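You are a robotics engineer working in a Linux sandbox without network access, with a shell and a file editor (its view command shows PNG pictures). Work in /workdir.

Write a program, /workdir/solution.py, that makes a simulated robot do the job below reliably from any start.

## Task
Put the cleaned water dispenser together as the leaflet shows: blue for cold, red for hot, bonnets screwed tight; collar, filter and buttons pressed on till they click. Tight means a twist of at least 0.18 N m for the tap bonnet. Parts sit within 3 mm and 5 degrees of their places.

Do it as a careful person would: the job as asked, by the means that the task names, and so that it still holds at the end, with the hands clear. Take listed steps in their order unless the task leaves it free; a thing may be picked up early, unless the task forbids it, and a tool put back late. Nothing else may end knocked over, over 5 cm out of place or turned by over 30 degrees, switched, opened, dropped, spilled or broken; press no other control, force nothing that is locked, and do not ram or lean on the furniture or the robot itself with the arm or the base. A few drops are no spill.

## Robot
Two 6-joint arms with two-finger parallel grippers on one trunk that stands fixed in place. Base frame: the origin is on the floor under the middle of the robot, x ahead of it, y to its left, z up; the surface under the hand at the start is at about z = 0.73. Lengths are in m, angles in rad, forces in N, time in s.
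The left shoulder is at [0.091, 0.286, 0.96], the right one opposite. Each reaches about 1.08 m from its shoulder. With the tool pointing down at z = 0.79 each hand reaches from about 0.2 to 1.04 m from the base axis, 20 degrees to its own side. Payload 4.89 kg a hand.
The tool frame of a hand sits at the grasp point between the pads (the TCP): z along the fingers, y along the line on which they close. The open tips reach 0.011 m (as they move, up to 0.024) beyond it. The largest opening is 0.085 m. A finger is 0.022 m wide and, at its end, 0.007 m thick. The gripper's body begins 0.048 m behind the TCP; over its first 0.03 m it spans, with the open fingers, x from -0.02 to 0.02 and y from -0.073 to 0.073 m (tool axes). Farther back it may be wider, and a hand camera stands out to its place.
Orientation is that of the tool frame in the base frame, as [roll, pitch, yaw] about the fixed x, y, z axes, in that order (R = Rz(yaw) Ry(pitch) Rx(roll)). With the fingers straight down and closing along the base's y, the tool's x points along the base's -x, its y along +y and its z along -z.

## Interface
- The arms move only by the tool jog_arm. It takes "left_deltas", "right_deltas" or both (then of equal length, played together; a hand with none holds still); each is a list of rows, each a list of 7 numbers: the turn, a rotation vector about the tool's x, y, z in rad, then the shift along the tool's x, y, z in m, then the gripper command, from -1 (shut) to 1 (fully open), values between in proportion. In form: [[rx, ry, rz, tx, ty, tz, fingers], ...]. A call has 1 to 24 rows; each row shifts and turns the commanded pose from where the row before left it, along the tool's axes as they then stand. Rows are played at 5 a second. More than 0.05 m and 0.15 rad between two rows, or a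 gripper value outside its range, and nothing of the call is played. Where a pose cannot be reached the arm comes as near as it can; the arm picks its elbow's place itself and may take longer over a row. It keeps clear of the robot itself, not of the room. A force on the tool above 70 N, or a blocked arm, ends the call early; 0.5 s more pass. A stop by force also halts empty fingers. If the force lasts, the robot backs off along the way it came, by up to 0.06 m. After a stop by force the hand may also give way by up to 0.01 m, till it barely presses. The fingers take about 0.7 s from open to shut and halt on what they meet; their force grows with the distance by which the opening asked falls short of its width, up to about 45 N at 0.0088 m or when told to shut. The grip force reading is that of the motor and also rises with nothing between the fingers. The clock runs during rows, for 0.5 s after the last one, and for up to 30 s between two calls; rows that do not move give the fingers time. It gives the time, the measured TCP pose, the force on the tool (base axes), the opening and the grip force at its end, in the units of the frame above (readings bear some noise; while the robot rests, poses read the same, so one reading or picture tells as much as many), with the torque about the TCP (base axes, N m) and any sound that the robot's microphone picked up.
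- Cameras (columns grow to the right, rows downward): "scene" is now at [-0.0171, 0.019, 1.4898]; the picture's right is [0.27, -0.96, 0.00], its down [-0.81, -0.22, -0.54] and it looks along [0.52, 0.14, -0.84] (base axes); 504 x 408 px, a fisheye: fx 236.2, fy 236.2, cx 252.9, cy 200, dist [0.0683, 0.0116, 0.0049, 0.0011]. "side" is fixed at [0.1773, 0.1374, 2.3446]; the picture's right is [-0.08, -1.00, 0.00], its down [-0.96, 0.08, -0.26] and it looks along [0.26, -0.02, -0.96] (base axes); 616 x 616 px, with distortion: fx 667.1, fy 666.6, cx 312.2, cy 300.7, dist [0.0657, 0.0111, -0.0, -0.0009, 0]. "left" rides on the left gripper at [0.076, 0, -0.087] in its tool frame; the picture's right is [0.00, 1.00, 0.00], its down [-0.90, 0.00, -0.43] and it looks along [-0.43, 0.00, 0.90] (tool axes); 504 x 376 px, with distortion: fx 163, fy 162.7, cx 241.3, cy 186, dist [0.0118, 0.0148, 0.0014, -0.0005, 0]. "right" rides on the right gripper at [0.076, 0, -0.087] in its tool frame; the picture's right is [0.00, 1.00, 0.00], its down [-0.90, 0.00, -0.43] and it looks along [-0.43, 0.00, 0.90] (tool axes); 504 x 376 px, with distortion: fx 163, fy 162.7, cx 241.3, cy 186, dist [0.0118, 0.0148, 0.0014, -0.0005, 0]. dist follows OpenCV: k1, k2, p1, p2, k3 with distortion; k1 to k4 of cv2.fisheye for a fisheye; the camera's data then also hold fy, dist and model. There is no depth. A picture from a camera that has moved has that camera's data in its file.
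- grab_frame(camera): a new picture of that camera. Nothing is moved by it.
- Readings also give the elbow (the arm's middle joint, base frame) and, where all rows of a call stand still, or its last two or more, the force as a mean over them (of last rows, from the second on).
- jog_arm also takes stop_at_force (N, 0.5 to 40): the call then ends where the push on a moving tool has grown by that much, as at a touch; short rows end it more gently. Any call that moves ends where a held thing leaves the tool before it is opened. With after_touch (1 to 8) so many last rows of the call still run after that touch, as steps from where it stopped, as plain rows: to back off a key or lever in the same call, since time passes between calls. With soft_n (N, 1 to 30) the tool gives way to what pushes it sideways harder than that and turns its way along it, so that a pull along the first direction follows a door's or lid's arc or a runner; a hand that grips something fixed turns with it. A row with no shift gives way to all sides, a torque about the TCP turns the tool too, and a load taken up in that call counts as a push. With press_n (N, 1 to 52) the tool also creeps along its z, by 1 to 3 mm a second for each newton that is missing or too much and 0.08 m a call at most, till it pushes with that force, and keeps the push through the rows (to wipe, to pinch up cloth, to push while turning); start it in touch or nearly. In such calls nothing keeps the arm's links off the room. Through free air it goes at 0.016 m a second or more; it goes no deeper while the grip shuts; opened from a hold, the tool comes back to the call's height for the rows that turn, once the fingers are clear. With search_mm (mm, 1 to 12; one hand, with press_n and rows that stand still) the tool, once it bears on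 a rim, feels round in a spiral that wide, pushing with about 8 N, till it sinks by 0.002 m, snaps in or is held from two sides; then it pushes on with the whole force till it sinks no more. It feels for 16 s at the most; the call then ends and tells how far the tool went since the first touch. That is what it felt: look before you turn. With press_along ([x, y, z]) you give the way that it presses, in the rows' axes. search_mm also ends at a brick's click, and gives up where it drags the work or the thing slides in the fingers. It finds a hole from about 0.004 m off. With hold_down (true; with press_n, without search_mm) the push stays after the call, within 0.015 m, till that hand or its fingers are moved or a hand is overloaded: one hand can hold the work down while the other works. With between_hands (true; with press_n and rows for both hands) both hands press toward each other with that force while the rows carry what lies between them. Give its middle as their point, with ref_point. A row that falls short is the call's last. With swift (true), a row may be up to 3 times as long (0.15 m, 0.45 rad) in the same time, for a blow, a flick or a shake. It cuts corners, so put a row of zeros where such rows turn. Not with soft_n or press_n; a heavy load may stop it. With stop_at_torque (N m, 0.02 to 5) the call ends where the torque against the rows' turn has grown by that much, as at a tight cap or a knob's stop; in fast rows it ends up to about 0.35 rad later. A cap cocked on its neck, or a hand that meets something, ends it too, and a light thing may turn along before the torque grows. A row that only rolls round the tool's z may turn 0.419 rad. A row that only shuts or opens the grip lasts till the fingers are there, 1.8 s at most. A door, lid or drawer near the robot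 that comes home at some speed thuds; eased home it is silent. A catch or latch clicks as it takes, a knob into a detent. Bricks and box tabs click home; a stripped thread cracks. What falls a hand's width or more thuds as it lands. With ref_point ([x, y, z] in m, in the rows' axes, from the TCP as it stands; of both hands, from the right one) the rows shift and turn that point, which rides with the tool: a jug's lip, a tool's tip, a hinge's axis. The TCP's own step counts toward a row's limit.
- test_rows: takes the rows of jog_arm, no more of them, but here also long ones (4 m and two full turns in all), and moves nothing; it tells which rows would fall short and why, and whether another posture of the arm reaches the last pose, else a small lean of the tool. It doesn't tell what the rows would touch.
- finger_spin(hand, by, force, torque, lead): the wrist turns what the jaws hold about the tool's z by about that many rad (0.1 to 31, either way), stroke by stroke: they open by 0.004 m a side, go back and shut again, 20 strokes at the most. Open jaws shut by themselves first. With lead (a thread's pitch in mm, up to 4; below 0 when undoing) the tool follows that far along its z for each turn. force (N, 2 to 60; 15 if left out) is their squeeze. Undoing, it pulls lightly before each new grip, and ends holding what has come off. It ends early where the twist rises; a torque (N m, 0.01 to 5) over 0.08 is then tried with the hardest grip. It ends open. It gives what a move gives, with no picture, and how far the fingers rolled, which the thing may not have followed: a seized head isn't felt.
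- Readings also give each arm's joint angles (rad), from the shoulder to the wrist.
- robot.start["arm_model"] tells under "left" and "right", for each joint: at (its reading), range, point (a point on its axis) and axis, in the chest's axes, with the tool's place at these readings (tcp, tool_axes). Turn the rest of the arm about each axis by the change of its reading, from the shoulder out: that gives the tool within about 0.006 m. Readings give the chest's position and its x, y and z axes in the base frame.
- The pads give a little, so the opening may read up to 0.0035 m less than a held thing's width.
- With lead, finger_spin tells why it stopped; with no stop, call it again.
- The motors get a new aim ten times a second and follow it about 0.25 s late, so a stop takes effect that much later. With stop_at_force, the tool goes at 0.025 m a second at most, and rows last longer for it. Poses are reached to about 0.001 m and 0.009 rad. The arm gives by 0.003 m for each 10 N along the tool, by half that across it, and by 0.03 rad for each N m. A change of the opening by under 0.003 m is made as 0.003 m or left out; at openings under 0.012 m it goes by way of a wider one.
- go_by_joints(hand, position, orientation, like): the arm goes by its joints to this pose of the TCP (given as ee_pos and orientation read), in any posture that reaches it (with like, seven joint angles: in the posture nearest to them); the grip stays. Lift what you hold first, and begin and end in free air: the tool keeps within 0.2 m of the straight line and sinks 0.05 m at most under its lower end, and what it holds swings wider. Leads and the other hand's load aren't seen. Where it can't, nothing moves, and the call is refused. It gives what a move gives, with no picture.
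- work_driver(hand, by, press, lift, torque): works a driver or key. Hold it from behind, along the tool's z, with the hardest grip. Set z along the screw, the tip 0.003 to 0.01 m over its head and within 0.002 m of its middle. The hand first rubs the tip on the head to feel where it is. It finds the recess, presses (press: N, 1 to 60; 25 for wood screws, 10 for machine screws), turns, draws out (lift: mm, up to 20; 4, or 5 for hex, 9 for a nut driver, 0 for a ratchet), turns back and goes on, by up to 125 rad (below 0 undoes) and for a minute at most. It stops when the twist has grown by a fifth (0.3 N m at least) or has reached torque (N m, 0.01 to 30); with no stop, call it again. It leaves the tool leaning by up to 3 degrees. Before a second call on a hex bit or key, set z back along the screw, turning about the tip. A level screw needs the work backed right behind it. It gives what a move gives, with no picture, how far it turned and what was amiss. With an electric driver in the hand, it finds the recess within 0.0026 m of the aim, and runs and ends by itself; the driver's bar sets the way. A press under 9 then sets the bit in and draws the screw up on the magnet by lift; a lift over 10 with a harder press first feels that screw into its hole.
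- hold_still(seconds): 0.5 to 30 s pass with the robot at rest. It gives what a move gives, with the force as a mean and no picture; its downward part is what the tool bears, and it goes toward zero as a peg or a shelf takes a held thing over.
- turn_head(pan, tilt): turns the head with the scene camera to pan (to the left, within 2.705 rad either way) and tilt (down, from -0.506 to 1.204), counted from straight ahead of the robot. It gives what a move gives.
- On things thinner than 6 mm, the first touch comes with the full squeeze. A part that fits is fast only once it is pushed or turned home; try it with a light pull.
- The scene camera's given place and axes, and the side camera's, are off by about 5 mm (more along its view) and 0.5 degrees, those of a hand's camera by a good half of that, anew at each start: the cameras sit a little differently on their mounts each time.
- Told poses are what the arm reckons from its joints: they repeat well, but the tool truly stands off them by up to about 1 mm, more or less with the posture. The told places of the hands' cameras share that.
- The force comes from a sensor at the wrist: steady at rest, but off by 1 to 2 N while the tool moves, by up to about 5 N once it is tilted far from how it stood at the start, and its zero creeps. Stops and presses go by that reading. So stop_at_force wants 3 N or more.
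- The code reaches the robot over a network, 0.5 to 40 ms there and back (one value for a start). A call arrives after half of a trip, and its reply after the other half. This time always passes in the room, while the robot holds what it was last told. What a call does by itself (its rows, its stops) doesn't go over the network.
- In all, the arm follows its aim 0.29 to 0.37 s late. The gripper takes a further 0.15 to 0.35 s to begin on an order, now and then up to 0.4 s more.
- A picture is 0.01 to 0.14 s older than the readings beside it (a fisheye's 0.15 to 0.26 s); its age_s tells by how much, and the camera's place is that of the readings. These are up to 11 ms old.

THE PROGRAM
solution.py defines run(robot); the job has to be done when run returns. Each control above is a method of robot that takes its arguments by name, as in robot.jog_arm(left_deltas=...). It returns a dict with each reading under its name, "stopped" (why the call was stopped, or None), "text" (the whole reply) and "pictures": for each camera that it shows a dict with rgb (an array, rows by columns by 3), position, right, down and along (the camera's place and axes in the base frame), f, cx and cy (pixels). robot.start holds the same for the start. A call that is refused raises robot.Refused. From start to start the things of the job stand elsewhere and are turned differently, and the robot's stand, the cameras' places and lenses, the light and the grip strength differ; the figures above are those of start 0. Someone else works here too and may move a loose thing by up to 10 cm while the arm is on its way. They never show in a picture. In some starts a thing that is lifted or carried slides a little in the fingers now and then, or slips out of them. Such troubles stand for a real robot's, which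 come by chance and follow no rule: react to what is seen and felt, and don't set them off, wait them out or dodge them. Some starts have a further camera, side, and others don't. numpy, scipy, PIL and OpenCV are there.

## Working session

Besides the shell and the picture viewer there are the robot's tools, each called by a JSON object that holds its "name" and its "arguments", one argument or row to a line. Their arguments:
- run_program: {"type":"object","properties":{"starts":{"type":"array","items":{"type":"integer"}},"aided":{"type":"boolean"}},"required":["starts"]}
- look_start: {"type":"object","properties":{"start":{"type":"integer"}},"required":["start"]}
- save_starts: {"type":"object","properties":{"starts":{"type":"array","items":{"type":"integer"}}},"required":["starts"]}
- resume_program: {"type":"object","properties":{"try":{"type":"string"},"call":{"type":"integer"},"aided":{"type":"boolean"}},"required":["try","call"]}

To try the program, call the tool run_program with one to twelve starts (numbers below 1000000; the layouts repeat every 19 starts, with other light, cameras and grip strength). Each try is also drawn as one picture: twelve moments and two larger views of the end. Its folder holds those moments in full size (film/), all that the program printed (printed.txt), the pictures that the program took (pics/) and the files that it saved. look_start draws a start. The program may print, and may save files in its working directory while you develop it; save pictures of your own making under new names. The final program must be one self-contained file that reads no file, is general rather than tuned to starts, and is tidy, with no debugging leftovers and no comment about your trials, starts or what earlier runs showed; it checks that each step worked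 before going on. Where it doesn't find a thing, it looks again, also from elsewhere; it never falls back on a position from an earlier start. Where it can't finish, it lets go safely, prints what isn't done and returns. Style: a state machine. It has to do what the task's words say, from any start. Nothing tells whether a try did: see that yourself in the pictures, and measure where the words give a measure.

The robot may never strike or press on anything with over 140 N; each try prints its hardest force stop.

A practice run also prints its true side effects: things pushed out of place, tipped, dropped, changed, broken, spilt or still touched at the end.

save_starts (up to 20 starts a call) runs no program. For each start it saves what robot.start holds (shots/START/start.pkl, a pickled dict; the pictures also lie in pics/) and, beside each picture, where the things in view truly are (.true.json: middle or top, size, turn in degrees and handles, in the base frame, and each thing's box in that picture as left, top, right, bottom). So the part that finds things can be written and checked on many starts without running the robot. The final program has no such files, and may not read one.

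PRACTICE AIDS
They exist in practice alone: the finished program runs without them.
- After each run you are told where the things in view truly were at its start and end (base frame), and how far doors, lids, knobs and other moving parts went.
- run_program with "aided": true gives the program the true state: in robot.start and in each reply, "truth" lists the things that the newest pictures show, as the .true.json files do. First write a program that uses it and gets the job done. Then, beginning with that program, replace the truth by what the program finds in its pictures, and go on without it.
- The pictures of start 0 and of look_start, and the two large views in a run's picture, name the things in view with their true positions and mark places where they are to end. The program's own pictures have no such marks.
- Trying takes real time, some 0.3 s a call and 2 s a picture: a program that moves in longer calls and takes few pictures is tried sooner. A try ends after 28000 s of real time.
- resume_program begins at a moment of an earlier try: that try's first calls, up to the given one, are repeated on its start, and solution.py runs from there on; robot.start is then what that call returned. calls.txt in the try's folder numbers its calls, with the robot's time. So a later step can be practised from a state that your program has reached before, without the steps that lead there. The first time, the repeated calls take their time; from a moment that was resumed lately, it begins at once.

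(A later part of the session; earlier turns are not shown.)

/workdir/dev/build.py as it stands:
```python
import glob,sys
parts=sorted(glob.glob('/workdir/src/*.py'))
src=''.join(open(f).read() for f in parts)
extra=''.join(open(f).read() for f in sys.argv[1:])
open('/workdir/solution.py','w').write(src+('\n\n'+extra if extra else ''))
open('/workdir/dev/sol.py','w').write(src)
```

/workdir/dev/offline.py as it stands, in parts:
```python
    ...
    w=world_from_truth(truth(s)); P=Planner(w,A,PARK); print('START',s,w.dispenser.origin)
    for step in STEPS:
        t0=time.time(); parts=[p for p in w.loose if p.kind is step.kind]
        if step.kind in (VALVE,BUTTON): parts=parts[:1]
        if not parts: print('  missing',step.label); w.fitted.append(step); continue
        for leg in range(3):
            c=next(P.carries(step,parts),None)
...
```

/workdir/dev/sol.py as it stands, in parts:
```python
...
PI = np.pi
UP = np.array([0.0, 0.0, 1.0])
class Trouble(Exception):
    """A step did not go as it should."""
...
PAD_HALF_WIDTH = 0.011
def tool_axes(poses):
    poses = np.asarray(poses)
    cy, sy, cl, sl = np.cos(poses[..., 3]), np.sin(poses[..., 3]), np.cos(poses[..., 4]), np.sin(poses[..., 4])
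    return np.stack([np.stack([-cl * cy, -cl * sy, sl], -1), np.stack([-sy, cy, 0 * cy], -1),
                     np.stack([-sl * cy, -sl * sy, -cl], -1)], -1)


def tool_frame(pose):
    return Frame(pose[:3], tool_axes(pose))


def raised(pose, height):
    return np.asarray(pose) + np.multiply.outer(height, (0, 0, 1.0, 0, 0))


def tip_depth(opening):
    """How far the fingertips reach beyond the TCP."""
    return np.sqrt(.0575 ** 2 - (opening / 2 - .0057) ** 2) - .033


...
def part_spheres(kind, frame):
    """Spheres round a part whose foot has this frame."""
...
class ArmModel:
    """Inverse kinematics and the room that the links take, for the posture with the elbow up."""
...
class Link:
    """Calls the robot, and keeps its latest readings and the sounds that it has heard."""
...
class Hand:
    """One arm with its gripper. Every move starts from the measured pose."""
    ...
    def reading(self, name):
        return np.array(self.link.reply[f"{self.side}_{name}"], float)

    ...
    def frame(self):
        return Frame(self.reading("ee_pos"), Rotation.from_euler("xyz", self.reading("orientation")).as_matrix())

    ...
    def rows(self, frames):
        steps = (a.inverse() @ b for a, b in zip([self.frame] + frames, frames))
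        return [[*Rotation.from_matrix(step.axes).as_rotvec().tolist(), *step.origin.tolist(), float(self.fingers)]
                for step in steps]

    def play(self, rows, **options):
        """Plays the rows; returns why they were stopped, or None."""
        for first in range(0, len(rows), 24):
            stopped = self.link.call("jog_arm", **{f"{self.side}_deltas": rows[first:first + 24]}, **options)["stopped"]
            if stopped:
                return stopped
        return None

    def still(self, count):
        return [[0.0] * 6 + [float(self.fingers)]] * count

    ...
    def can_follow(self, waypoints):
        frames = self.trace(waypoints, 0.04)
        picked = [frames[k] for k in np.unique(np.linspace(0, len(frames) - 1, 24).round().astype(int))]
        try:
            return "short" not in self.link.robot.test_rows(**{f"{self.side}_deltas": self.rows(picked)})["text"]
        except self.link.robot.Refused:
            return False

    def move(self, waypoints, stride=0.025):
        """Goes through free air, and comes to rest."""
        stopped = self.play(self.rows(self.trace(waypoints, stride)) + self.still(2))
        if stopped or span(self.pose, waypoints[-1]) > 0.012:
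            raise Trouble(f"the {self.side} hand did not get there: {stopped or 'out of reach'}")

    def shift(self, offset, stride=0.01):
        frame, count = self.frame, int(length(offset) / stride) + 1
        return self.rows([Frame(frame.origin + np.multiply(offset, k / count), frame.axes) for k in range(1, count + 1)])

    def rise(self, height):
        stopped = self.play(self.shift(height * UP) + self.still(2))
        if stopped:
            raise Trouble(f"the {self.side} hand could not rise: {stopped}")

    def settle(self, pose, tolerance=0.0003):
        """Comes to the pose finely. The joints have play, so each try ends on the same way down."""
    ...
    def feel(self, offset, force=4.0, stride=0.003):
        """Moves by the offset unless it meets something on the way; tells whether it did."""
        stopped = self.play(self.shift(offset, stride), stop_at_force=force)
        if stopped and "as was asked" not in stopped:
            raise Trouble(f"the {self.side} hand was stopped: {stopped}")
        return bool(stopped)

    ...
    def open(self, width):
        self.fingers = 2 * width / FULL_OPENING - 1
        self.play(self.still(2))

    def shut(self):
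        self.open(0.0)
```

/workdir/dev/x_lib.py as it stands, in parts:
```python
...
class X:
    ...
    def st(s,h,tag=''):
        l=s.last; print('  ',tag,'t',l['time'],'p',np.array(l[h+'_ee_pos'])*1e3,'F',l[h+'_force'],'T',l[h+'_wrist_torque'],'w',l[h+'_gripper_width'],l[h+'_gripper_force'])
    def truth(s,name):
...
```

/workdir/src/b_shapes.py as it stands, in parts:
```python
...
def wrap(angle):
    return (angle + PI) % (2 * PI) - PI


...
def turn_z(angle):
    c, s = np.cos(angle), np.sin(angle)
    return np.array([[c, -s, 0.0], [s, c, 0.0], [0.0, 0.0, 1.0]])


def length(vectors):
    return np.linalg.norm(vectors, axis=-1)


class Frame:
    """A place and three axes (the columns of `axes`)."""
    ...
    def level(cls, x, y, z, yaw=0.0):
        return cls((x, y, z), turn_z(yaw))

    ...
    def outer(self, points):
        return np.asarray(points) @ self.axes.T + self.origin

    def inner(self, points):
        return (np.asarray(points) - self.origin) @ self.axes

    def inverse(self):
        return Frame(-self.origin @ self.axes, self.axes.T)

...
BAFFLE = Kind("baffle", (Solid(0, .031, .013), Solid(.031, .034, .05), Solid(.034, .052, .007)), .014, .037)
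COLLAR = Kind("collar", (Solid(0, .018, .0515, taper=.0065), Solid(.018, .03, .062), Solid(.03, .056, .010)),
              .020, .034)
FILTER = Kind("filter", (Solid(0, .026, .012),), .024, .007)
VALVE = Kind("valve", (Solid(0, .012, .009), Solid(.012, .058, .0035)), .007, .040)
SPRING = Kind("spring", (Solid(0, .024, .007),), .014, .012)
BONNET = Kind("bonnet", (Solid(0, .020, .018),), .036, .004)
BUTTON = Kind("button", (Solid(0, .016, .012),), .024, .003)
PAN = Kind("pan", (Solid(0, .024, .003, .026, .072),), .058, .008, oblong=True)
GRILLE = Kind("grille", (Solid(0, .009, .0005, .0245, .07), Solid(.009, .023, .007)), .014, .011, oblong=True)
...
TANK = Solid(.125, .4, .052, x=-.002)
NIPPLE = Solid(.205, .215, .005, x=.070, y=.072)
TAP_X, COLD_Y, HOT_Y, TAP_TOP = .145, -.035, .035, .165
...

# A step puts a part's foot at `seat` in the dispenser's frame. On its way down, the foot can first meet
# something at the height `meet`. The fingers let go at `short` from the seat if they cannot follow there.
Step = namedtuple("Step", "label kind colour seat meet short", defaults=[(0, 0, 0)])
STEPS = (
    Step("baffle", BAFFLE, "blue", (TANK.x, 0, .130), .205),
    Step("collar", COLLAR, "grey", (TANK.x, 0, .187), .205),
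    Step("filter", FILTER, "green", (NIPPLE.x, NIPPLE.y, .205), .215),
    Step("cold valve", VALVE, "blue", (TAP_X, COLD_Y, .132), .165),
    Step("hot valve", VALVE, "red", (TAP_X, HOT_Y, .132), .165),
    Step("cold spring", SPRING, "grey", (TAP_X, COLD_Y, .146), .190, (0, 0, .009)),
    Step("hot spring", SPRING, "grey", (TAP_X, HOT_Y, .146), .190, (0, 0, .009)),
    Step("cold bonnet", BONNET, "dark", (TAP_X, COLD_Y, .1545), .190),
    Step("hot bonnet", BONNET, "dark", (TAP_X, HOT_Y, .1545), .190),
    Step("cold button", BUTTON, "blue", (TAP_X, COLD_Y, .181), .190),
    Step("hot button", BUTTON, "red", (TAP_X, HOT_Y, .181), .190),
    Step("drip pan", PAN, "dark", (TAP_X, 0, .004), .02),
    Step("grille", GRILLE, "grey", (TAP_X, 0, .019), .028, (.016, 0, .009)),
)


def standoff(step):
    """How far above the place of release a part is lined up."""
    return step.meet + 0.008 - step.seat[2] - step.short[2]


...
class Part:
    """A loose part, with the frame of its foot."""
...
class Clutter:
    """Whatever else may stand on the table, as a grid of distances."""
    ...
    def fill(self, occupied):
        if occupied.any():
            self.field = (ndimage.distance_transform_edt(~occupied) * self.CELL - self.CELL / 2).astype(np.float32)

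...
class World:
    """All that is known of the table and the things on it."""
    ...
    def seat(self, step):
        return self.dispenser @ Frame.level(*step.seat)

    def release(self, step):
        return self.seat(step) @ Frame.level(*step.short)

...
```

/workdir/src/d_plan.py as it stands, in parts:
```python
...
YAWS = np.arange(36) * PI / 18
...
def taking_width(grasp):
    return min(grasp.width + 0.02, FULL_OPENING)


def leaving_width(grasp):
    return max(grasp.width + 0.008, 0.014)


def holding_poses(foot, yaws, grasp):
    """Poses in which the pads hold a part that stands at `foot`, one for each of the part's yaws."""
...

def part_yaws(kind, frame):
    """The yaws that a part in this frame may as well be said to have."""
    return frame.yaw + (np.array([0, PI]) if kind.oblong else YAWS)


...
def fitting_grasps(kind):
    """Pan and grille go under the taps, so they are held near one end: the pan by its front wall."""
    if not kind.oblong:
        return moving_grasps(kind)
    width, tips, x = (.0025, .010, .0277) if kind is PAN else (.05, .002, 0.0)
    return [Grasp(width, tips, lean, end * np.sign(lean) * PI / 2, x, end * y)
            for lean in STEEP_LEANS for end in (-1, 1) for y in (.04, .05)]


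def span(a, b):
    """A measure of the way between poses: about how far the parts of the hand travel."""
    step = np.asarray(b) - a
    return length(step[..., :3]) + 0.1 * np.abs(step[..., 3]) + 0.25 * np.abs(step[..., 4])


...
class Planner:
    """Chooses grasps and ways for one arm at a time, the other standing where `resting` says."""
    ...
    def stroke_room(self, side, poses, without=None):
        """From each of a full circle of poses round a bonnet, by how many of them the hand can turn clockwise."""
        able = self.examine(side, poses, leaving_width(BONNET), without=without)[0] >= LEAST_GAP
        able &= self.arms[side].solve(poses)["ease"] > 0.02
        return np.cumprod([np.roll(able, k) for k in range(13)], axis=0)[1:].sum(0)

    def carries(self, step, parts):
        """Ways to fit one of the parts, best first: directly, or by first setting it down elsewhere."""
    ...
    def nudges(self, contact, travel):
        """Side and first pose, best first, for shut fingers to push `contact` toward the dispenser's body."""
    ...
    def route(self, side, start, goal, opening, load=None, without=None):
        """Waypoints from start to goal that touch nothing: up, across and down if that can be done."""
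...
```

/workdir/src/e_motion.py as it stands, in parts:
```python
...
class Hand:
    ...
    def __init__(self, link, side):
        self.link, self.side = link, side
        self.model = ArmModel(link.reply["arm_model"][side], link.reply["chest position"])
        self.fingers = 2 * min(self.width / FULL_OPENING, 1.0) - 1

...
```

```bash
cd /workdir; python - <<'E'
s=open('src/b_shapes.py').read()
a=s.index('# A step puts'); b=s.index('def standoff')
s=s[:a]+'''# A step puts a part's foot at `seat` in the dispenser's frame. On its way down, the foot can first meet
# something at the height `meet`. The way down ends at `short` from the seat, and `fastening` does the rest.
Step = namedtuple("Step", "label kind colour seat meet short fastening")
STEPS = (
    Step("baffle", BAFFLE, "blue", (TANK.x, 0, .130), .205, (0, 0, 0), "rest"),
    Step("collar", COLLAR, "grey", (TANK.x, 0, .187), .205, (0, 0, .001), "press"),
    Step("filter", FILTER, "green", (NIPPLE.x, NIPPLE.y, .205), .215, (0, 0, .001), "press"),
    Step("cold valve", VALVE, "blue", (TAP_X, COLD_Y, .132), .165, (0, 0, 0), "rest"),
    Step("hot valve", VALVE, "red", (TAP_X, HOT_Y, .132), .165, (0, 0, 0), "rest"),
    Step("cold spring", SPRING, "grey", (TAP_X, COLD_Y, .146), .190, (0, 0, .009), "rest"),
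    Step("hot spring", SPRING, "grey", (TAP_X, HOT_Y, .146), .190, (0, 0, .009), "rest"),
    Step("cold bonnet", BONNET, "dark", (TAP_X, COLD_Y, .1545), .190, (0, 0, .0045), "screw"),
    Step("hot bonnet", BONNET, "dark", (TAP_X, HOT_Y, .1545), .190, (0, 0, .0045), "screw"),
    Step("cold button", BUTTON, "blue", (TAP_X, COLD_Y, .181), .190, (0, 0, .001), "press"),
    Step("hot button", BUTTON, "red", (TAP_X, HOT_Y, .181), .190, (0, 0, .001), "press"),
    Step("drip pan", PAN, "dark", (TAP_X, 0, .004), .020, (.008, 0, 0), "slide"),
    Step("grille", GRILLE, "grey", (TAP_X, 0, .019), .028, (.014, 0, .009), "nudge"),
)


'''+s[b:]
open('src/b_shapes.py','w').write(s)
s=open('src/d_plan.py').read()
s=s.replace("for y in (.04, .05)]","for y in (.045, .055)]")
open('src/d_plan.py','w').write(s)
E
cat > src/g_job.py <<'E'


# ------------------------------------------------------------------------------------------------
# The job
# ------------------------------------------------------------------------------------------------

PARKING = {"left": np.array([0.40, 0.40, 1.22, 0, 0]), "right": np.array([0.40, -0.40, 1.22, 0, 0])}
HOVER = 0.06
THREAD_PITCH = 0.0015
TIGHT = 0.3
MOST_TROUBLES = 8


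class Assembly:
    """The state machine. A state is a method that does its work and returns the next state.

    survey -> choose -> approach -> grasp -> carry -> align -> insert -> (fastening) -> check -> choose
    A part that must change hands goes carry -> set_down -> choose. Any trouble leads to recover.
    """

    def __init__(self, robot):
        self.link = Link(robot)
        self.hands = {side: Hand(self.link, side) for side in PARKING}
        self.world = World(table=0.73)
        self.planner = Planner(self.world, {side: hand.model for side, hand in self.hands.items()}, PARKING)
        self.sight = Sight(self.link, self.world)
        self.hand = self.part = self.plan = self.held = None
        self.troubles = self.quiet = 0

    def run(self):
        state = self.survey
        while state:
            try:
                state = state()
            except Trouble as trouble:
                print(f"{self.step.label}: {trouble}")
                self.troubles += 1
                state = self.recover if self.troubles <= MOST_TROUBLES else None

    @property
    def step(self):
        return STEPS[min(len(self.world.fitted), len(STEPS) - 1)]

    @property
    def foot(self):
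        """The frame of the held part's foot."""
        return self.hand.frame @ self.held

    def pose_for(self, foot):
        """The pose that brings the held part's foot to this place, with the planned yaw and lean."""
        pose = self.plan.place.copy()
        pose[:3] = foot - tool_axes(pose) @ self.held.origin
        return pose

    def way(self, hand, goal):
        load = part_spheres(self.part.kind, self.held) if self.held and hand is self.hand else None
        self.planner.resting = {side: other.pose for side, other in self.hands.items()}
        way = self.planner.route(hand.side, hand.pose, goal, hand.width, load, self.part if load is not None else None)
        self.planner.resting = dict(PARKING)
        return way if way and hand.can_follow(way) else None

    def travel(self, hand, goal):
        way = self.way(hand, goal)
        if not way:
            raise Trouble(f"no free way for the {hand.side} hand")
        hand.move(way)

    def take_turn(self, side):
        """Parks the other hand, so that this one has room."""
        for hand in self.hands.values():
            if hand.side != side and span(hand.pose, PARKING[hand.side]) > 0.02:
                self.travel(hand, PARKING[hand.side])
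        self.hand = self.hands.get(side)

    def survey(self):
        self.sight.survey(self)
        return self.choose

    def choose(self):
        step = self.step
        parts = [part for part in self.world.loose if part.kind is step.kind and part.colour == step.colour]
        if not parts:
            raise Trouble("the part is not in sight")
        for self.plan, self.part in self.planner.carries(step, parts):
            self.take_turn(self.plan.side)
            if self.way(self.hand, raised(self.plan.pick, HOVER)):
                return self.approach
        raise Trouble("no way to take the part")

    def approach(self):
        self.travel(self.hand, raised(self.plan.pick, HOVER))
        self.hand.open(taking_width(self.plan.grasp))
        return self.grasp

    def grasp(self):
        hand, part, grasp = self.hand, self.part, self.plan.grasp
        planned = part.frame
        for height in (HOVER, 0.008):
            pick = self.plan.pick.copy()
            if height < HOVER:
                hand.move([raised(self.picking_pose(planned), 0.02)], 0.012)
                hand.settle(raised(self.picking_pose(planned), height))
            if not self.sight.follow(hand, part):
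                raise Trouble("the part is no longer where it was")
            if length(part.frame.origin - planned.origin) > 0.01:
                hand.rise(HOVER - height)
                return self.choose
        if hand.feel(self.picking_pose(planned)[:3] - hand.pose[:3]):
            raise Trouble("the fingers met something")
        hand.shut()
        if abs(hand.width - grasp.width) > 0.002:
            raise Trouble(f"the fingers closed to {hand.width * 1000:.1f} mm")
        self.held = hand.frame.inverse() @ part.frame
        self.held.origin[1] = (tool_frame(self.plan.pick).inverse() @ planned).origin[1]
        return self.carry

    def picking_pose(self, planned):
        """The planned pose for taking the part, moved along with the part."""
        spin = wrap(2 * (self.part.frame.yaw - planned.yaw)) / 2 * self.part.kind.oblong
        pose = self.plan.pick + (0, 0, 0, spin, 0)
        pose[:3] = self.part.frame.origin + turn_z(spin) @ (pose[:3] - planned.origin)
        return pose

    def carry(self):
        self.sight.note_hold(self, "shut")
        self.hand.rise(HOVER)
        self.sight.note_hold(self, "lifted")
        self.travel(self.hand, raised(self.plan.place, 0.02 + (0 if self.plan.spot else standoff(self.step))))
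        self.sight.note_hold(self, "carried")
        return self.set_down if self.plan.spot else self.align

    def set_down(self):
        hand = self.hand
        hand.feel((self.world.table - 0.003 - self.foot.origin[2]) * UP)
        self.part.frame = Frame.level(*self.foot.origin[:2], self.world.table, self.foot.yaw)
        self.let_go(HOVER)
        return self.choose

    def let_go(self, height):
        self.hand.open(leaving_width(self.plan.grasp))
        self.held = None
        self.hand.rise(height)

    def align(self):
        step = self.step
        self.sight.follow_dispenser(self)
        self.hand.settle(self.pose_for(self.world.release(step).origin + standoff(step) * UP))
        self.sight.note_hold(self, "aligned")
        return self.insert

    def height_left(self):
        return self.foot.origin[2] - self.world.release(self.step).origin[2]

    def insert(self):
        hand, step = self.hand, self.step
        self.quiet = len(self.link.sounds)
        beyond = 0.0 if step.kind in (SPRING, GRILLE) else 0.002
        hand.feel(-(self.height_left() + beyond) * UP, stride=0.002)
        self.sight.note_hold(self, "down")
        if self.height_left() > 0.002:
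            hand.press(8, search_mm=3)
            print(self.link.reply["text"].splitlines()[-3:])
            self.sight.note_hold(self, "searched")
            hand.feel(-(self.height_left() + beyond) * UP, stride=0.002)
        if self.height_left() > 0.002:
            raise Trouble(f"it stops {self.height_left() * 1000:.0f} mm too high")
        return getattr(self, step.fastening)

    def rest(self):
        self.let_go(standoff(self.step))
        return self.check

    def press(self):
        hand, step = self.hand, self.step
        hand.open(leaving_width(self.plan.grasp))
        self.held = None
        if not self.snapped():
            top = self.world.release(step).origin + step.kind.height * UP
            yaw, lean = hand.pose[3:]
            touch = pressing_pose(top, yaw, lean)
            hand.rise(touch[2] + 0.012 - hand.pose[2])
            hand.shut()
            hand.settle(raised(touch, 0.005), 0.0006)
            hand.feel(-0.009 * UP, stride=0.002)
            self.sight.note_hold(self, "on top")
            for force in (15, 25, 35, 44, 52):
                hand.press(force)
                if self.snapped():
                    print("  snap at", force)
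                    break
            else:
                raise Trouble("it does not click")
        hand.rise(0.03)
        return self.check

    def snapped(self):
        return any("snap" in sound or "click" in sound for sound in self.link.sounds[self.quiet:])

    def screw(self):
        hand, step, grasp = self.hand, self.step, self.plan.grasp
        axis, top = self.foot.origin, self.foot.origin[2]
        start = hand.pose[3]
        circle = holding_poses(self.world.release(step).origin, start + YAWS, grasp)
        stroke = self.planner.stroke_room(hand.side, circle, self.part)[0] * YAWS[1]
        turned = 0.0
        while turned < 9 * PI:
            yaws = np.linspace(start, start - stroke, int(stroke / 0.1) + 2)
            foot = np.r_[axis[:2], self.foot.origin[2]]
            poses = raised(holding_poses(foot, yaws, grasp), THREAD_PITCH * (yaws - start) / (2 * PI))
            tight = hand.press(4, hand.rows([tool_frame(pose) for pose in poses[1:]]) + hand.still(1), stop_at_torque=0.2)
            turned += start - hand.pose[3]
            foot = self.foot.origin
            print("  stroke", round(turned, 2), round(foot[2] - top, 4), hand.reading("force"), hand.reading("wrist_torque"), tight)
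            self.sight.note_hold(self, "stroke")
            before = self.twist(axis)
            hand.open(leaving_width(grasp))
            print("  twist", before - self.twist(axis))
            if tight:
                break
            foot = np.r_[axis[:2], top - THREAD_PITCH * turned / (2 * PI)]
            hand.move(list(holding_poses(foot, np.linspace(hand.pose[3], start, 6), grasp)))
            hand.shut()
        self.held = None
        hand.rise(0.04)
        return self.check

    def twist(self, axis):
        """The torque on the tool about the upright line through `axis`."""
        hand = self.hand
        return (hand.reading("wrist_torque") + np.cross(hand.frame.origin - axis, hand.reading("force")))[2]

    def slide(self):
        front = self.world.dispenser.axes[:, 0]
        self.hand.play(self.hand.shift(0.0015 * UP))
        print("  slide", self.hand.feel(-(self.step.short[0] + 0.002) * front, stride=0.001))
        self.sight.note_hold(self, "slid")
        self.let_go(0.03)
        return self.check

    def nudge(self):
        step, front = self.step, self.world.dispenser.axes[:, 0]
        self.let_go(0.02)
        self.sight.note_hold(self, "left")
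        self.part.frame = self.world.release(step)
        travel = step.short[0] + 0.008
        contact = self.world.release(step).outer((step.kind.width * 0 + 0.025 + 0.005, 0, 0.002))
        self.world.loose.remove(self.part)
        options = self.planner.nudges(contact, travel)
        self.world.loose.append(self.part)
        for side, pose in options:
            self.take_turn(side)
            self.hand.shut()
            self.travel(self.hand, raised(pose, 0.02))
            self.hand.move([pose], 0.006)
            print("  nudge", self.hand.feel(-travel * front, stride=0.001))
            self.hand.play(self.hand.shift(0.01 * front))
            self.hand.rise(0.02)
            return self.check
        raise Trouble("no way to push it in")

    def check(self):
        self.sight.note_hold(self, "done")
        self.world.loose.remove(self.part)
        self.world.fitted.append(self.step)
        self.troubles = 0
        return self.choose if len(self.world.fitted) < len(STEPS) else self.finish

    def recover(self):
        self.sight.note_hold(self, "trouble")
        return None

    def finish(self):
        self.take_turn(None)


def run(robot):
    Assembly(robot).run()
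E
python - <<'E'
s=open('/workdir/src/d_plan.py').read()
s=s.replace('''def part_yaws(''','''def pressing_pose(top, yaw, lean):
    """The pose in which the lowest edge of the shut fingertips rests on this point."""
    pose = np.array([0, 0, 0, yaw, lean])
    edge = -PAD_HALF_WIDTH * np.sign(lean) if abs(lean) > 0.05 else 0.0
    pose[:3] = top - tool_axes(pose) @ (edge, 0, tip_depth(0.0))
    return pose


def part_yaws(''')
open('/workdir/src/d_plan.py','w').write(s)
E
cat > dev/t_truth.py <<'E'
import pickle
np.set_printoptions(precision=1,suppress=True,linewidth=170)
KN={'baffle':BAFFLE,'collar':COLLAR,'filter':FILTER,'valve':VALVE,'spring':SPRING,'bonnet':BONNET,'button':BUTTON,'pan':PAN,'grille':GRILLE}
COL={'baffle':'blue','collar':'grey','filter':'green','spring':'grey','bonnet':'dark','pan':'dark','grille':'grey'}
def kind_of(t): return KN.get(t['name'].split()[-1])
def tframe(t): return Frame.level(t['centre'][0],t['centre'][1],t['foot_top_z'][0],np.radians(t['yaw'])+PI/2)
def dframe(t):
    a=np.radians(t['yaw'])-PI/2; c=t['centre']; return Frame.level(c[0]-.045*np.cos(a),c[1]-.045*np.sin(a),0.73,a)
class Sight:
    def __init__(s,link,world): s.link,s.world=link,world; s.n=0
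    def grab(s,side,save=None):
        r=s.link.robot.grab_frame(camera=side); p=r['pictures'][side]
        if save:
            s.n+=1
            pickle.dump({'pic':p,'truth':r['truth'],'read':{k:v for k,v in s.link.reply.items() if k not in('pictures','truth','arm_model')}},open(f'{s.n:03d}_{save}.pkl','wb'))
        return p,r['truth']
    def survey(s,job):
        w=s.world; T={}; cols={}; w.clutter=Clutter(0.73)
        for x in (.72,.45):
          for side,hand in job.hands.items():
            sg=1 if side=='left' else -1
            for y in (.4,.12):
                pose=np.array([x,sg*y,1.1,0,0]); hand.move([raised(hand.pose,max(1.1-hand.pose[2],0)),pose])
                p,tr=s.grab(side,'survey')
                for t in tr:
                    key=(t['name'],tuple(t['centre'])); T[key]=t; b=t['box']; c=p['rgb'][b[1]:b[3]+1,b[0]:b[2]+1].reshape(-1,3).astype(float)
                    if len(c): cols[key]=cols.get(key,0)+(c[:,2]>1.3*c[:,0]+8).sum()-(c[:,0]>2.5*c[:,1]).sum()
            hand.move([np.array([x,sg*.42,1.1,0,0])])
        for key,t in T.items():
            n=t['name'].split()[-1]
            if n=='dispenser': w.dispenser=dframe(t)
            elif n in KN: w.loose.append(Part(KN[n],COL.get(n) or ('blue' if cols[key]>0 else 'red'),tframe(t)))
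        print('parts',len(w.loose))
        C=w.clutter; G=np.stack(np.meshgrid(*[np.arange(n) for n in C.SHAPE],indexing='ij'),-1)*C.CELL+C.corner
        occ=np.zeros(C.SHAPE,bool)
        for t in T.values():
            if t['name']=='leaflet':
                L=Frame.level(*t['centre'][:2],0.73,np.radians(t['yaw'])).inner(G)
                occ|=(abs(L[...,0])<.215)&(abs(L[...,1])<.1)&(L[...,2]<np.minimum(.272,(L[...,1]+.1)/.16*.265+.02))
        D=w.dispenser.inner(G); occ|=(abs(D[...,0]+.23)<.06)&(abs(D[...,1]-.52)<.11)&(D[...,2]<.05)
        C.fill(occ); top=(abs(D[...,0,0]+.045)<.33)&(abs(D[...,0,1])<.7)
        C.tabletop=ndimage.distance_transform_edt(top)*C.CELL
        y=w.dispenser.origin[1]; w.sides=(min(-.6,y-.7),max(.6,y+.7))
    def nearest(s,tr,kind,at):
        c=[t for t in tr if kind_of(t) is kind]
        return min(c,key=lambda t:length(tframe(t).origin-at)) if c else None
    def follow(s,hand,part):
        p,tr=s.grab(hand.side,'look_'+part.kind.name); t=s.nearest(tr,part.kind,part.frame.origin)
        if t is None: return False
        d=tframe(t).origin-part.frame.origin
        if length(d)>.003: print('  MOVED',part.kind.name,d*1e3,'hand at',(hand.pose[:3]-part.frame.origin)*1e3,'t',s.link.reply['time'])
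        part.frame=tframe(t); return True
    def follow_dispenser(s,job):
        p,tr=s.grab(job.hand.side)
        for t in tr:
            if 'dispenser' in t['name']:
                d=dframe(t).origin-s.world.dispenser.origin
                if length(d)>.0015: print('  DISPENSER MOVED',d*1e3)
                s.world.dispenser=dframe(t)
    def note_hold(s,job,tag):
        if tag=='stroke' and s.n%4: s.n+=1; return
        p,tr=s.grab(job.hand.side,tag.replace(' ','')+'_'+job.step.kind.name); k=job.step.kind
        at=job.foot.origin if job.held else s.world.seat(job.step).origin
        t=s.nearest(tr,k,at)
        if t is None: print('  ',job.step.label,tag,'not seen'); return
        d=np.array(t['centre'])-k.height/2*UP-at
        if job.held:
            if length(d)>.0016 or t['tilt']>1 or tag in('down','searched','slid'): print('  ',job.step.label,tag,'held off',d@job.hand.frame.axes*1e3,'tilt',t['tilt'],'left',round(job.height_left()*1e3,1),'F',job.hand.reading('force'),'w',job.hand.width)
        elif tag!='on top': print('  ',job.step.label,tag,job.hand.side,'lean',round(np.degrees(job.plan.grasp.lean)),'off',d@s.world.dispenser.axes*1e3,'tilt',t['tilt'],'yaw',t['yaw'],'t',round(s.link.reply['time']),s.link.sounds[job.quiet:])
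        if tag=='trouble':
            for t in tr:
                if kind_of(t) is k: print('    ',t)
E
python dev/build.py dev/t_truth.py
```

```text
(no output)
```

{"name": "run_program", "arguments": {
  "starts": [0],
  "aided": true
}}

```text
start 0: the program crashed; ended at 2 s after 2 calls; force stops 0; side effects: none; picture: runs/015_start0/film.png
truly, at the start (base frame, m): tank baffle middle [0.589, 0.503, 0.756], turned -92.0 degrees; tap valve middle [0.462, -0.051, 0.759], turned -124.0 degrees; tap spring middle [0.688, 0.382, 0.742], turned 71.0 degrees; tap valve middle [0.48, 0.249, 0.759], turned 142.0 degrees; tap spring middle [0.615, 0.375, 0.742], turned 70.0 degrees; drip pan middle [0.427, 0.364, 0.742], turned -94.0 degrees; drip grille middle [0.54, -0.372, 0.741], turned 39.0 degrees; bottle collar middle [0.637, -0.22, 0.758], turned -178.0 degrees; air filter middle [0.676, -0.083, 0.743], turned -122.0 degrees; tap bonnet middle [0.784, -0.002, 0.74], turned 23.0 degrees; tap button middle [0.673, 0.274, 0.738], turned 87.0 degrees; tap bonnet middle [0.561, -0.059, 0.74], turned -161.0 degrees; tap button middle [0.47, -0.174, 0.738], turned -146.0 degrees; desk water dispenser middle [0.57, 0.1, 0.837], turned -90.0 degrees; leaflet middle [0.902, 0.471, 0.863], turned -94.0 degrees
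truly, at the end (base frame, m): tank baffle middle [0.589, 0.503, 0.756], turned -92.0 degrees; tap valve middle [0.462, -0.051, 0.759], turned -124.0 degrees; tap spring middle [0.688, 0.382, 0.742], turned 71.0 degrees; tap valve middle [0.48, 0.249, 0.759], turned 142.0 degrees; tap spring middle [0.615, 0.375, 0.742], turned 70.0 degrees; drip pan middle [0.427, 0.364, 0.742], turned -94.0 degrees; drip grille middle [0.54, -0.372, 0.741], turned 39.0 degrees; bottle collar middle [0.637, -0.22, 0.758], turned -178.0 degrees; air filter middle [0.676, -0.083, 0.743], turned -122.0 degrees; tap bonnet middle [0.784, -0.002, 0.74], turned 23.0 degrees; tap button middle [0.673, 0.274, 0.738], turned 87.0 degrees; tap bonnet middle [0.561, -0.059, 0.74], turned -161.0 degrees; tap button middle [0.47, -0.174, 0.738], turned -146.0 degrees; desk water dispenser middle [0.57, 0.1, 0.837], turned -90.0 degrees; leaflet middle [0.902, 0.471, 0.863], turned -94.0 degrees
Traceback (most recent call last):
  File "solution.py", line 1062, in run
    Assembly(robot).run()
    ~~~~~~~~~~~~~~~~~~~^^
  File "solution.py", line 819, in run
    state = state()
  File "solution.py", line 861, in survey
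    self.sight.survey(self)
    ~~~~~~~~~~~~~~~~~^^^^^^
  File "solution.py", line 1090, in survey
    key=(t['name'],tuple(t['centre'])); T[key]=t; b=t['box']; c=p['rgb'][b[1]:b[3]+1,b[0]:b[2]+1].reshape(-1,3).astype(float)
                                                    ~^^^^^^^
KeyError: 'box'
```

```bash
cd /workdir; sed -i "s/b=t\['box'\]; c=/b=t.get('box',[0,0,-1,-1]); c=/; s/if len(c): cols/cols.setdefault(key,0)\n                    if len(c): cols/" dev/t_truth.py; python dev/build.py dev/t_truth.py
```

```text
(no output)
```

{"name": "run_program", "arguments": {
  "starts": [0],
  "aided": true
}}

```text
start 0: the program ran to its end; ended at 209 s after 129 calls; force stops 0; side effects: none; picture: runs/016_start0/film.png
truly, at the start (base frame, m): tank baffle middle [0.589, 0.503, 0.756], turned -92.0 degrees; tap valve middle [0.462, -0.051, 0.759], turned -124.0 degrees; tap spring middle [0.688, 0.382, 0.742], turned 71.0 degrees; tap valve middle [0.48, 0.249, 0.759], turned 142.0 degrees; tap spring middle [0.615, 0.375, 0.742], turned 70.0 degrees; drip pan middle [0.427, 0.364, 0.742], turned -94.0 degrees; drip grille middle [0.54, -0.372, 0.741], turned 39.0 degrees; bottle collar middle [0.637, -0.22, 0.758], turned -178.0 degrees; air filter middle [0.676, -0.083, 0.743], turned -122.0 degrees; tap bonnet middle [0.784, -0.002, 0.74], turned 23.0 degrees; tap button middle [0.673, 0.274, 0.738], turned 87.0 degrees; tap bonnet middle [0.561, -0.059, 0.74], turned -161.0 degrees; tap button middle [0.47, -0.174, 0.738], turned -146.0 degrees; desk water dispenser middle [0.57, 0.1, 0.837], turned -90.0 degrees; leaflet middle [0.902, 0.471, 0.863], turned -94.0 degrees
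truly, at the end (base frame, m): tank baffle middle [0.617, 0.1, 0.886], turned -90.0 degrees; tap valve middle [0.462, -0.051, 0.759], turned -124.0 degrees; tap spring middle [0.688, 0.382, 0.742], turned 71.0 degrees; tap valve middle [0.48, 0.249, 0.759], turned 142.0 degrees; tap spring middle [0.615, 0.375, 0.742], turned 70.0 degrees; drip pan middle [0.427, 0.364, 0.742], turned -94.0 degrees; drip grille middle [0.54, -0.372, 0.741], turned 39.0 degrees; bottle collar middle [0.617, 0.1, 0.945], turned 180.0 degrees; air filter middle [0.545, 0.028, 0.948], turned -161.0 degrees; tap bonnet middle [0.784, -0.002, 0.74], turned 23.0 degrees; tap button middle [0.673, 0.274, 0.738], turned 87.0 degrees; tap bonnet middle [0.561, -0.059, 0.74], turned -161.0 degrees; tap button middle [0.47, -0.174, 0.738], turned -146.0 degrees; desk water dispenser middle [0.57, 0.1, 0.837], turned -90.0 degrees
parts 13
   baffle down held off [0.2 0.2 0.2] tilt 0 left 0.2 F [0.6 0.1 1. ] w 0.014
   baffle done left lean 0 off [0. 0. 0.] tilt 0 yaw -90.0 t 95 []
   collar down held off [-0.3 -0.4  0.6] tilt 0 left 0.6 F [-0.5  0.9  0.6] w 0.02
  snap at 15
   collar done right lean 0 off [ 0.  0. -0.] tilt 0 yaw 180.0 t 155 ['heard: snap']
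   filter down held off [ 0.3 -0.3 -0.1] tilt 0 left 6.9 F [-0.1 -0.4  0.3] w 0.0236
['chest axes: [[1.0, 0.0, 0.0], [0.0, 1.0, 0.0], [0.0, 0.0, 1.0]]', 'head pan, tilt: [0.271, 1.0]', 'stopped in row 5 (right hand): it sank and bears again, or is held from two sides; the commanded pose is now the measured one']
   filter searched held off [-0.5 -0.1 -0.5] tilt 1 left 0.5 F [1.  0.3 0.8] w 0.0236
  snap at 35
   filter done right lean 0 off [-0. -0.  0.] tilt 0 yaw -161.0 t 209 ['heard: snap']
cold valve: the part is not in sight
   cold valve trouble right lean 0 off [ -10. -114. -132.] tilt 0 yaw 142.0 t 209 ['heard: snap']
     {'name': 'tap valve', 'centre': [0.462, -0.051, 0.759], 'size': [0.018, 0.018, 0.058], 'yaw': -124.0, 'tilt': 0, 'foot_top_z': [0.73, 0.788]}
     {'name': 'tap valve', 'centre': [0.48, 0.249, 0.759], 'size': [0.018, 0.018, 0.058], 'yaw': 142.0, 'tilt': 0, 'foot_top_z': [0.73, 0.788]}
```

```bash
cd /workdir; python - <<'E'
s=open('dev/t_truth.py').read()
a=s.index("b=t.get('box'"); b=s.index("            hand.move([np.array([x,sg*.42")
s=s[:a]+'''cols.setdefault(key,0)
                    q=(np.array(t['centre'])-p['position'])@np.array([p['right'],p['down'],p['along']]).T
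                    u,v=np.round(q[:2]/q[2]*p['f']*(1+.0118*(q[:2]@q[:2]/q[2]**2))+[p['cx'],p['cy']]).astype(int)
                    if 8<u<495 and 8<v<200:
                        c=p['rgb'][v-7:v+8,u-7:u+8].reshape(-1,3).astype(float); cols[key]+=(c[:,2]>1.5*c[:,0]+15).sum()-(c[:,0]>2.5*c[:,1]+5).sum()
'''+s[b:]
open('dev/t_truth.py','w').write(s)
s=open('src/g_job.py').read()
s=s.replace('''            print(self.link.reply["text"].splitlines()[-3:])\n''','''            print("  ", self.link.reply["stopped"][-150:])\n''')
open('src/g_job.py','w').write(s)
E
python dev/build.py dev/t_truth.py
```

```text
(no output)
```

{"name": "run_program", "arguments": {
  "starts": [0],
  "aided": true
}}

```text
start 0: the program ran to its end; ended at 1057 s after 576 calls; force stops 0; side effects: none; picture: runs/017_start0/film.png
truly, at the start (base frame, m): tank baffle middle [0.589, 0.503, 0.756], turned -92.0 degrees; tap valve middle [0.462, -0.051, 0.759], turned -124.0 degrees; tap spring middle [0.688, 0.382, 0.742], turned 71.0 degrees; tap valve middle [0.48, 0.249, 0.759], turned 142.0 degrees; tap spring middle [0.615, 0.375, 0.742], turned 70.0 degrees; drip pan middle [0.427, 0.364, 0.742], turned -94.0 degrees; drip grille middle [0.54, -0.372, 0.741], turned 39.0 degrees; bottle collar middle [0.637, -0.22, 0.758], turned -178.0 degrees; air filter middle [0.676, -0.083, 0.743], turned -122.0 degrees; tap bonnet middle [0.784, -0.002, 0.74], turned 23.0 degrees; tap button middle [0.673, 0.274, 0.738], turned 87.0 degrees; tap bonnet middle [0.561, -0.059, 0.74], turned -161.0 degrees; tap button middle [0.47, -0.174, 0.738], turned -146.0 degrees; desk water dispenser middle [0.57, 0.1, 0.837], turned -90.0 degrees; leaflet middle [0.902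, 0.471, 0.863], turned -94.0 degrees
truly, at the end (base frame, m): tank baffle middle [0.616, 0.1, 0.886], turned -90.0 degrees; tap valve middle [0.47, 0.136, 0.891], turned -120.0 degrees; tap spring middle [0.471, 0.135, 0.888], turned 72.0 degrees; tap valve middle [0.469, 0.065, 0.891], turned 138.0 degrees; tap spring middle [0.47, 0.065, 0.888], turned 71.0 degrees; drip pan middle [0.47, 0.1, 0.746], turned 90.0 degrees; drip grille middle [0.469, 0.101, 0.765], turned 90.0 degrees; bottle collar middle [0.617, 0.1, 0.945], turned 180.0 degrees; air filter middle [0.544, 0.028, 0.948], turned -161.0 degrees; tap bonnet middle [0.47, 0.136, 0.896], turned -84.0 degrees; tap button middle [0.47, 0.136, 0.919], turned 90.0 degrees; tap bonnet middle [0.469, 0.066, 0.895], turned 151.0 degrees; tap button middle [0.469, 0.065, 0.919], turned -149.0 degrees
 [0.  0.3 0. ] None
  twist 0.008214898199655284
  stroke 3.49 -0.002 [ 0.2 -7.5  0.9] [ 0.1 -0.3  0. ] None
  twist 0.03173762531873194
  stroke 5.23 -0.0028 [ 0.7 -7.4  4.2] [-0.2 -0.   0.1] None
  twist 0.041694829224284705
  stroke 6.96 -0.0027 [ 2.4 -8.9  3.1] [-0.2  0.4  0.1] None
  twist 0.02837028938812552
  stroke 8.71 -0.0035 [  0.6 -11.9   6.5] [-0.3  0.2  0. ] None
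   hot bonnet stroke held off [-0.5  0.1 -1.6] tilt 0 left -3.7 F [  0.6 -11.9   6.5] w 0.0353
  twist 0.02110873332384994
  stroke 10.44 -0.0034 [  1.2 -10.8   4.5] [-0.1 -0.2  0. ] None
  twist 0.03664847366728662
  stroke 12.18 -0.0045 [ 1.4 -7.   2.5] [-0.1 -0.2  0. ] None
  twist 0.03592462261983781
  stroke 13.92 -0.0043 [-2.4 -6.   2.8] [0.  0.3 0.1] None
  twist 0.0382501665536529
  stroke 15.67 -0.0056 [-2.5 -1.5  2.8] [-0.   0.4  0. ] None
   hot bonnet stroke held off [ 0.1 -0.4 -1.8] tilt 0 left -5.8 F [-2.5 -1.5  2.8] w 0.0356
  twist 0.036022339831003475
  stroke 17.41 -0.0057 [-3.8  0.1  3.4] [ 0.1 -0.2  0. ] None
  twist 0.026623391780247193
  stroke 19.09 -0.0067 [-0.4  0.   0.4] [-0.1 -0.2 -0.2] stopped in row 19 (right hand): the torque grew by the amount asked; the commanded pose is now the measured one
  twist -0.17893358879062007
   hot bonnet done right lean -10 off [ 1.  -1.   0.5] tilt 0 yaw 151.0 t 738 []
  MOVED button [-13.  89.   0.] hand at [ 0.1  0.4 35.2] t 770.7
   cold button down held off [ 0.1 -0.2 -0. ] tilt 0 left -0.0 F [0.1 0.3 1.9] w 0.0248
  snap at 35
   cold button done left lean 0 off [-0. -1.  0.] tilt 0 yaw 90.0 t 826 ['heard: snap']
   hot button down held off [-1.3 -0.2 -0.2] tilt 0 left 6.8 F [0.  0.  0.5] w 0.0245
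   stopped in row 5 (right hand): it sank and bears again, or is held from two sides; the commanded pose is now the measured one
   hot button searched held off [-0.9 -0.7  0.8] tilt 0 left 0.8 F [ 0.1 -0.2  1.2] w 0.0245
  snap at 25
   hot button done right lean 0 off [ 1. -0.  0.] tilt 0 yaw -149.0 t 891 ['heard: snap']
   drip pan down held off [ 0.3 -0.2  0. ] tilt 0 left 0.2 F [ 0.8 -1.5 -0.2] w 0.0029
  slide True
   drip pan slid held off [0.6 0.2 0.2] tilt 0 left 1.6 F [-0.3 -1.1 -1.6] w 0.0029
   drip pan done left lean -40 off [-0. -0.  0.] tilt 0 yaw 90.0 t 954 []
   grille down held off [-0.  -0.9  0.2] tilt 0 left 0.6 F [ 0.3 -0.4 -0.4] w 0.0497
   grille left right lean 50 off [ 9.  -1.   5.5] tilt 13 yaw 90.0 t 1012 []
  nudge False
   grille done left lean 50 off [ 1.  -1.   4.5] tilt 11 yaw 90.0 t 1047 []
```

```bash
cd /workdir; head -48 runs/017_start0/printed.txt | cut -c1-170; grep -n "" runs/017_start0/calls.txt | tail -22 | cut -c1-150
```

```text
parts 13
   baffle down held off [0.4 0.2 0.3] tilt 1 left 0.3 F [0.2 0.3 1.4] w 0.014
   baffle done left lean 0 off [ 1. -0.  0.] tilt 0 yaw -89.0 t 95 []
   collar down held off [ 0.  -0.3  0.8] tilt 0 left 0.8 F [0. 0. 1.] w 0.02
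  snap at 15
   collar done right lean 0 off [ 0.  0. -0.] tilt 0 yaw 180.0 t 157 ['heard: snap']
   filter down held off [ 0.1 -0.4  0. ] tilt 0 left 7.0 F [-0.1  0.1  0.4] w 0.0236
   stopped in row 5 (right hand): it sank and bears again, or is held from two sides; the commanded pose is now the measured one
   filter searched held off [ 0.  -0.2  0.6] tilt 0 left 0.6 F [-0.2  0.1  1.7] w 0.0236
  snap at 35
   filter done right lean 0 off [-0. -0.  0.] tilt 0 yaw -160.0 t 215 ['heard: snap']
   cold valve down held off [-0.  -0.  -0.1] tilt 0 left -0.1 F [-0.6  0.4  3.4] w 0.0068
   cold valve done left lean 0 off [-0. -0.  0.] tilt 0 yaw -120.0 t 269 []
   hot valve down held off [-0.4 -0.8 -0.2] tilt 0 left -0.2 F [ 0.  -0.8  2.6] w 0.0068
   hot valve done right lean 0 off [0. 1. 0.] tilt 0 yaw 139.0 t 316 []
   cold spring down held off [ 0.4  0.1 -0.3] tilt 0 left -1.3 F [ 0.5 -0.1  0.5] w 0.0137
   cold spring done left lean 0 off [-1.  1.  0.] tilt 0 yaw 72.0 t 368 []
   hot spring down held off [0.1 0.3 0.2] tilt 0 left -0.8 F [ 0.3 -0.2  0.4] w 0.0137
   hot spring done left lean 0 off [-1.  1.  0.] tilt 0 yaw 71.0 t 411 []
   cold bonnet down held off [-0.7 -0.2  0.1] tilt 0 left 0.1 F [-0.5 -0.7  0.9] w 0.0353
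  stroke 1.57 -0.0004 [ 0.6 -0.5  2.8] [0.1 0.1 0.1] None
  twist 0.029914575369891904
  stroke 3.14 -0.0008 [-0.1  2.6  3.6] [-0.1  0.3  0. ] None
  twist 0.030370798189152427
  stroke 4.7 -0.0026 [-0.3  2.9  3.8] [-0.1  0.3  0. ] None
   cold bonnet stroke held off [-0.8  0.3 -1.5] tilt 0 left -2.5 F [-0.3  2.9  3.8] w 0.0353
  twist 0.03160851738733778
  stroke 6.27 -0.0026 [2.8 2.9 3.6] [0.2 0.2 0. ] None
  twist 0.029819893863886178
  stroke 7.85 -0.0028 [-0.6  4.   3.5] [0.1 0.2 0. ] None
  twist 0.032316407200519065
  stroke 9.42 -0.0043 [-2.5  7.   4.6] [ 0.3 -0.4  0. ] None
  twist 0.04220577384807308
  stroke 10.99 -0.0047 [0.1 7.5 3.2] [0.2 0.4 0. ] None
   cold bonnet stroke held off [-2.7  0.1 -2.6] tilt 0 left -4.6 F [0.1 7.5 3.2] w 0.0347
  twist 0.06840402985564456
  stroke 12.56 -0.0055 [-1.1  4.3  3.4] [ 0.2 -0.1  0. ] None
  twist 0.032901343165733475
  stroke 14.11 -0.0065 [0.9 0.2 1.4] [-0.1  0.3  0.1] stopped in row 17 (right hand): the torque grew by the amount asked; the commanded pose is now the measured one
  twist 0.2055186770877897
   cold bonnet done right lean 0 off [-0.  -0.   1.5] tilt 0 yaw -83.0 t 561 []
   hot bonnet down held off [-0.6 -0.3  0. ] tilt 0 left 4.9 F [ 0.3 -0.7  0.6] w 0.0353
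   stopped in row 5 (right hand): it sank and bears again, or is held from two sides; the commanded pose is now the measured one
   hot bonnet searched held off [-0.1 -0.3 -0.2] tilt 0 left -0.2 F [ 0.4 -1.3  1.2] w 0.0353
  stroke 1.75 -0.0006 [ 1.5 -3.   2.1] [0.  0.3 0. ] None
  twist 0.008214898199655284
  stroke 3.49 -0.002 [ 0.2 -7.5  0.9] [ 0.1 -0.3  0. ] None
  twist 0.03173762531873194
555:555 1006.5 s grab_frame
556:556 1008.2 s jog_arm
557:557 1008.3 s grab_frame
558:558 1009.8 s jog_arm
559:559 1011.5 s jog_arm
560:560 1011.5 s grab_frame
561:561 1013.0 s test_rows
562:562 1018.5 s jog_arm
563:563 1024.0 s jog_arm
564:564 1025.5 s jog_arm
565:565 1027.0 s jog_arm
566:566 1027.1 s test_rows
567:567 1032.6 s jog_arm
568:568 1037.1 s jog_arm
569:569 1039.0 s jog_arm
570:570 1044.3 s jog_arm
571:571 1045.4 s jog_arm
572:572 1047.1 s jog_arm
573:573 1047.1 s grab_frame
574:574 1047.3 s test_rows
575:575 1052.8 s jog_arm
576:576 1057.3 s jog_arm
```

View /workdir/runs/017_start0/film.png

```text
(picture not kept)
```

```bash
cd /workdir; awk '$2>408 && $2<414' runs/017_start0/calls.txt; python - <<'E'
s=open('dev/t_truth.py').read()
s=s.replace('''        print('parts',len(w.loose))
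''','''        for step in STEPS:
            on=[p for p in w.loose if p.kind is step.kind and length(p.frame.origin-w.seat(step).origin)<.006]
            if on: w.loose.remove(on[0]); w.fitted.append(step)
        print('parts',len(w.loose),len(w.fitted))
''')
s=s.replace('''        for x in (.72,.45):
''','''        job.link.reply=dict(job.link.reply)
        for hand in job.hands.values(): hand.move([raised(hand.pose,max(1.1-hand.pose[2],0))]); hand.move([PARKING[hand.side]])
        for x in (.72,.45):
''')
open('dev/t_truth.py','w').write(s)
s=open('src/g_job.py').read()
a=s.index("    def screw(self):"); b=s.index("    def twist(")
s=s[:a]+'''    def screw(self):
        hand, step, grasp = self.hand, self.step, self.plan.grasp
        axis, start = self.foot.origin, hand.pose[3]
        circle = holding_poses(self.world.seat(step).origin - 0.002 * UP, start + YAWS, grasp)
        stroke = self.planner.stroke_room(hand.side, circle, self.part)[0] * YAWS[1]
        turned = 0.0

        def along(yaws):
            return list(raised(holding_poses(axis, yaws, grasp), THREAD_PITCH * (yaws - start - turned) / (2 * PI)))

        def log(tag):
            print("  ", tag, round(turned, 2), (self.foot.origin - axis) * 1e3, hand.reading("force"), round(self.twist(axis), 2))

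        while turned < 9 * PI:
            free = hand.reading("force")
            hand.shut()
            log("shut")
            rows = hand.rows([tool_frame(pose) for pose in along(np.linspace(start, start - stroke, int(stroke / 0.1) + 2))[1:]])
            if turned < PI:
                tight = hand.press(4, rows + hand.still(1), stop_at_torque=0.2)
            else:
                tight = hand.play(rows + hand.still(1), stop_at_torque=0.2)
            log("end ")
            before, push = self.twist(axis), hand.reading("force")
            end = hand.pose[3]
            hand.open(leaving_width(grasp))
            log("open")
            axis[:2] += 0.00008 * (push - hand.reading("force"))[:2]
            self.sight.note_hold(self, "stroke")
            turned += start - end
            if tight:
                print(tight, before - self.twist(axis))
                break
            hand.move([pose + (0, 0, THREAD_PITCH * (start - pose[3]) / (2 * PI), 0, 0) for pose in along(np.linspace(end, start, 6))])
        self.held = None
        hand.rise(0.04)
        return self.check

'''+s[b:]
s=s.replace("travel = step.short[0] + 0.008","travel = step.short[0] + 0.013")
open('src/g_job.py','w').write(s)
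s=open('src/e_motion.py').read()
s=s.replace('''self.model = ArmModel(link.reply["arm_model"][side], link.reply["chest position"])''','''self.model = ArmModel(link.robot.start["arm_model"][side], link.robot.start["chest position"])''')
open('src/e_motion.py','w').write(s)
E
cat > dev/t_resume.py <<'E'
_old_init=Link.__init__
def _init(s,robot):
    _old_init(s,robot)
    if 'arm_model' not in robot.start:
        robot.start['arm_model']=ARM0
    s.reply=robot.hold_still(seconds=0.5)
Link.__init__=_init
E
python - <<'E'
import pickle
st=pickle.load(open('/workdir/shots/0/start.pkl','rb'))
import numpy as np
def conv(o):
    if isinstance(o,dict): return {k:conv(v) for k,v in o.items()}
    if isinstance(o,(list,tuple,np.ndarray)): return [conv(v) for v in o]
    return o if isinstance(o,str) else float(o)
open('/workdir/dev/t_resume.py','a').write('ARM0='+repr(conv(st['arm_model']))+'\n')
E
python dev/build.py dev/t_truth.py dev/t_resume.py
```

```text
254 409.3 s jog_arm
255 411.4 s jog_arm
256 411.4 s grab_frame
257 412.6 s test_rows
```

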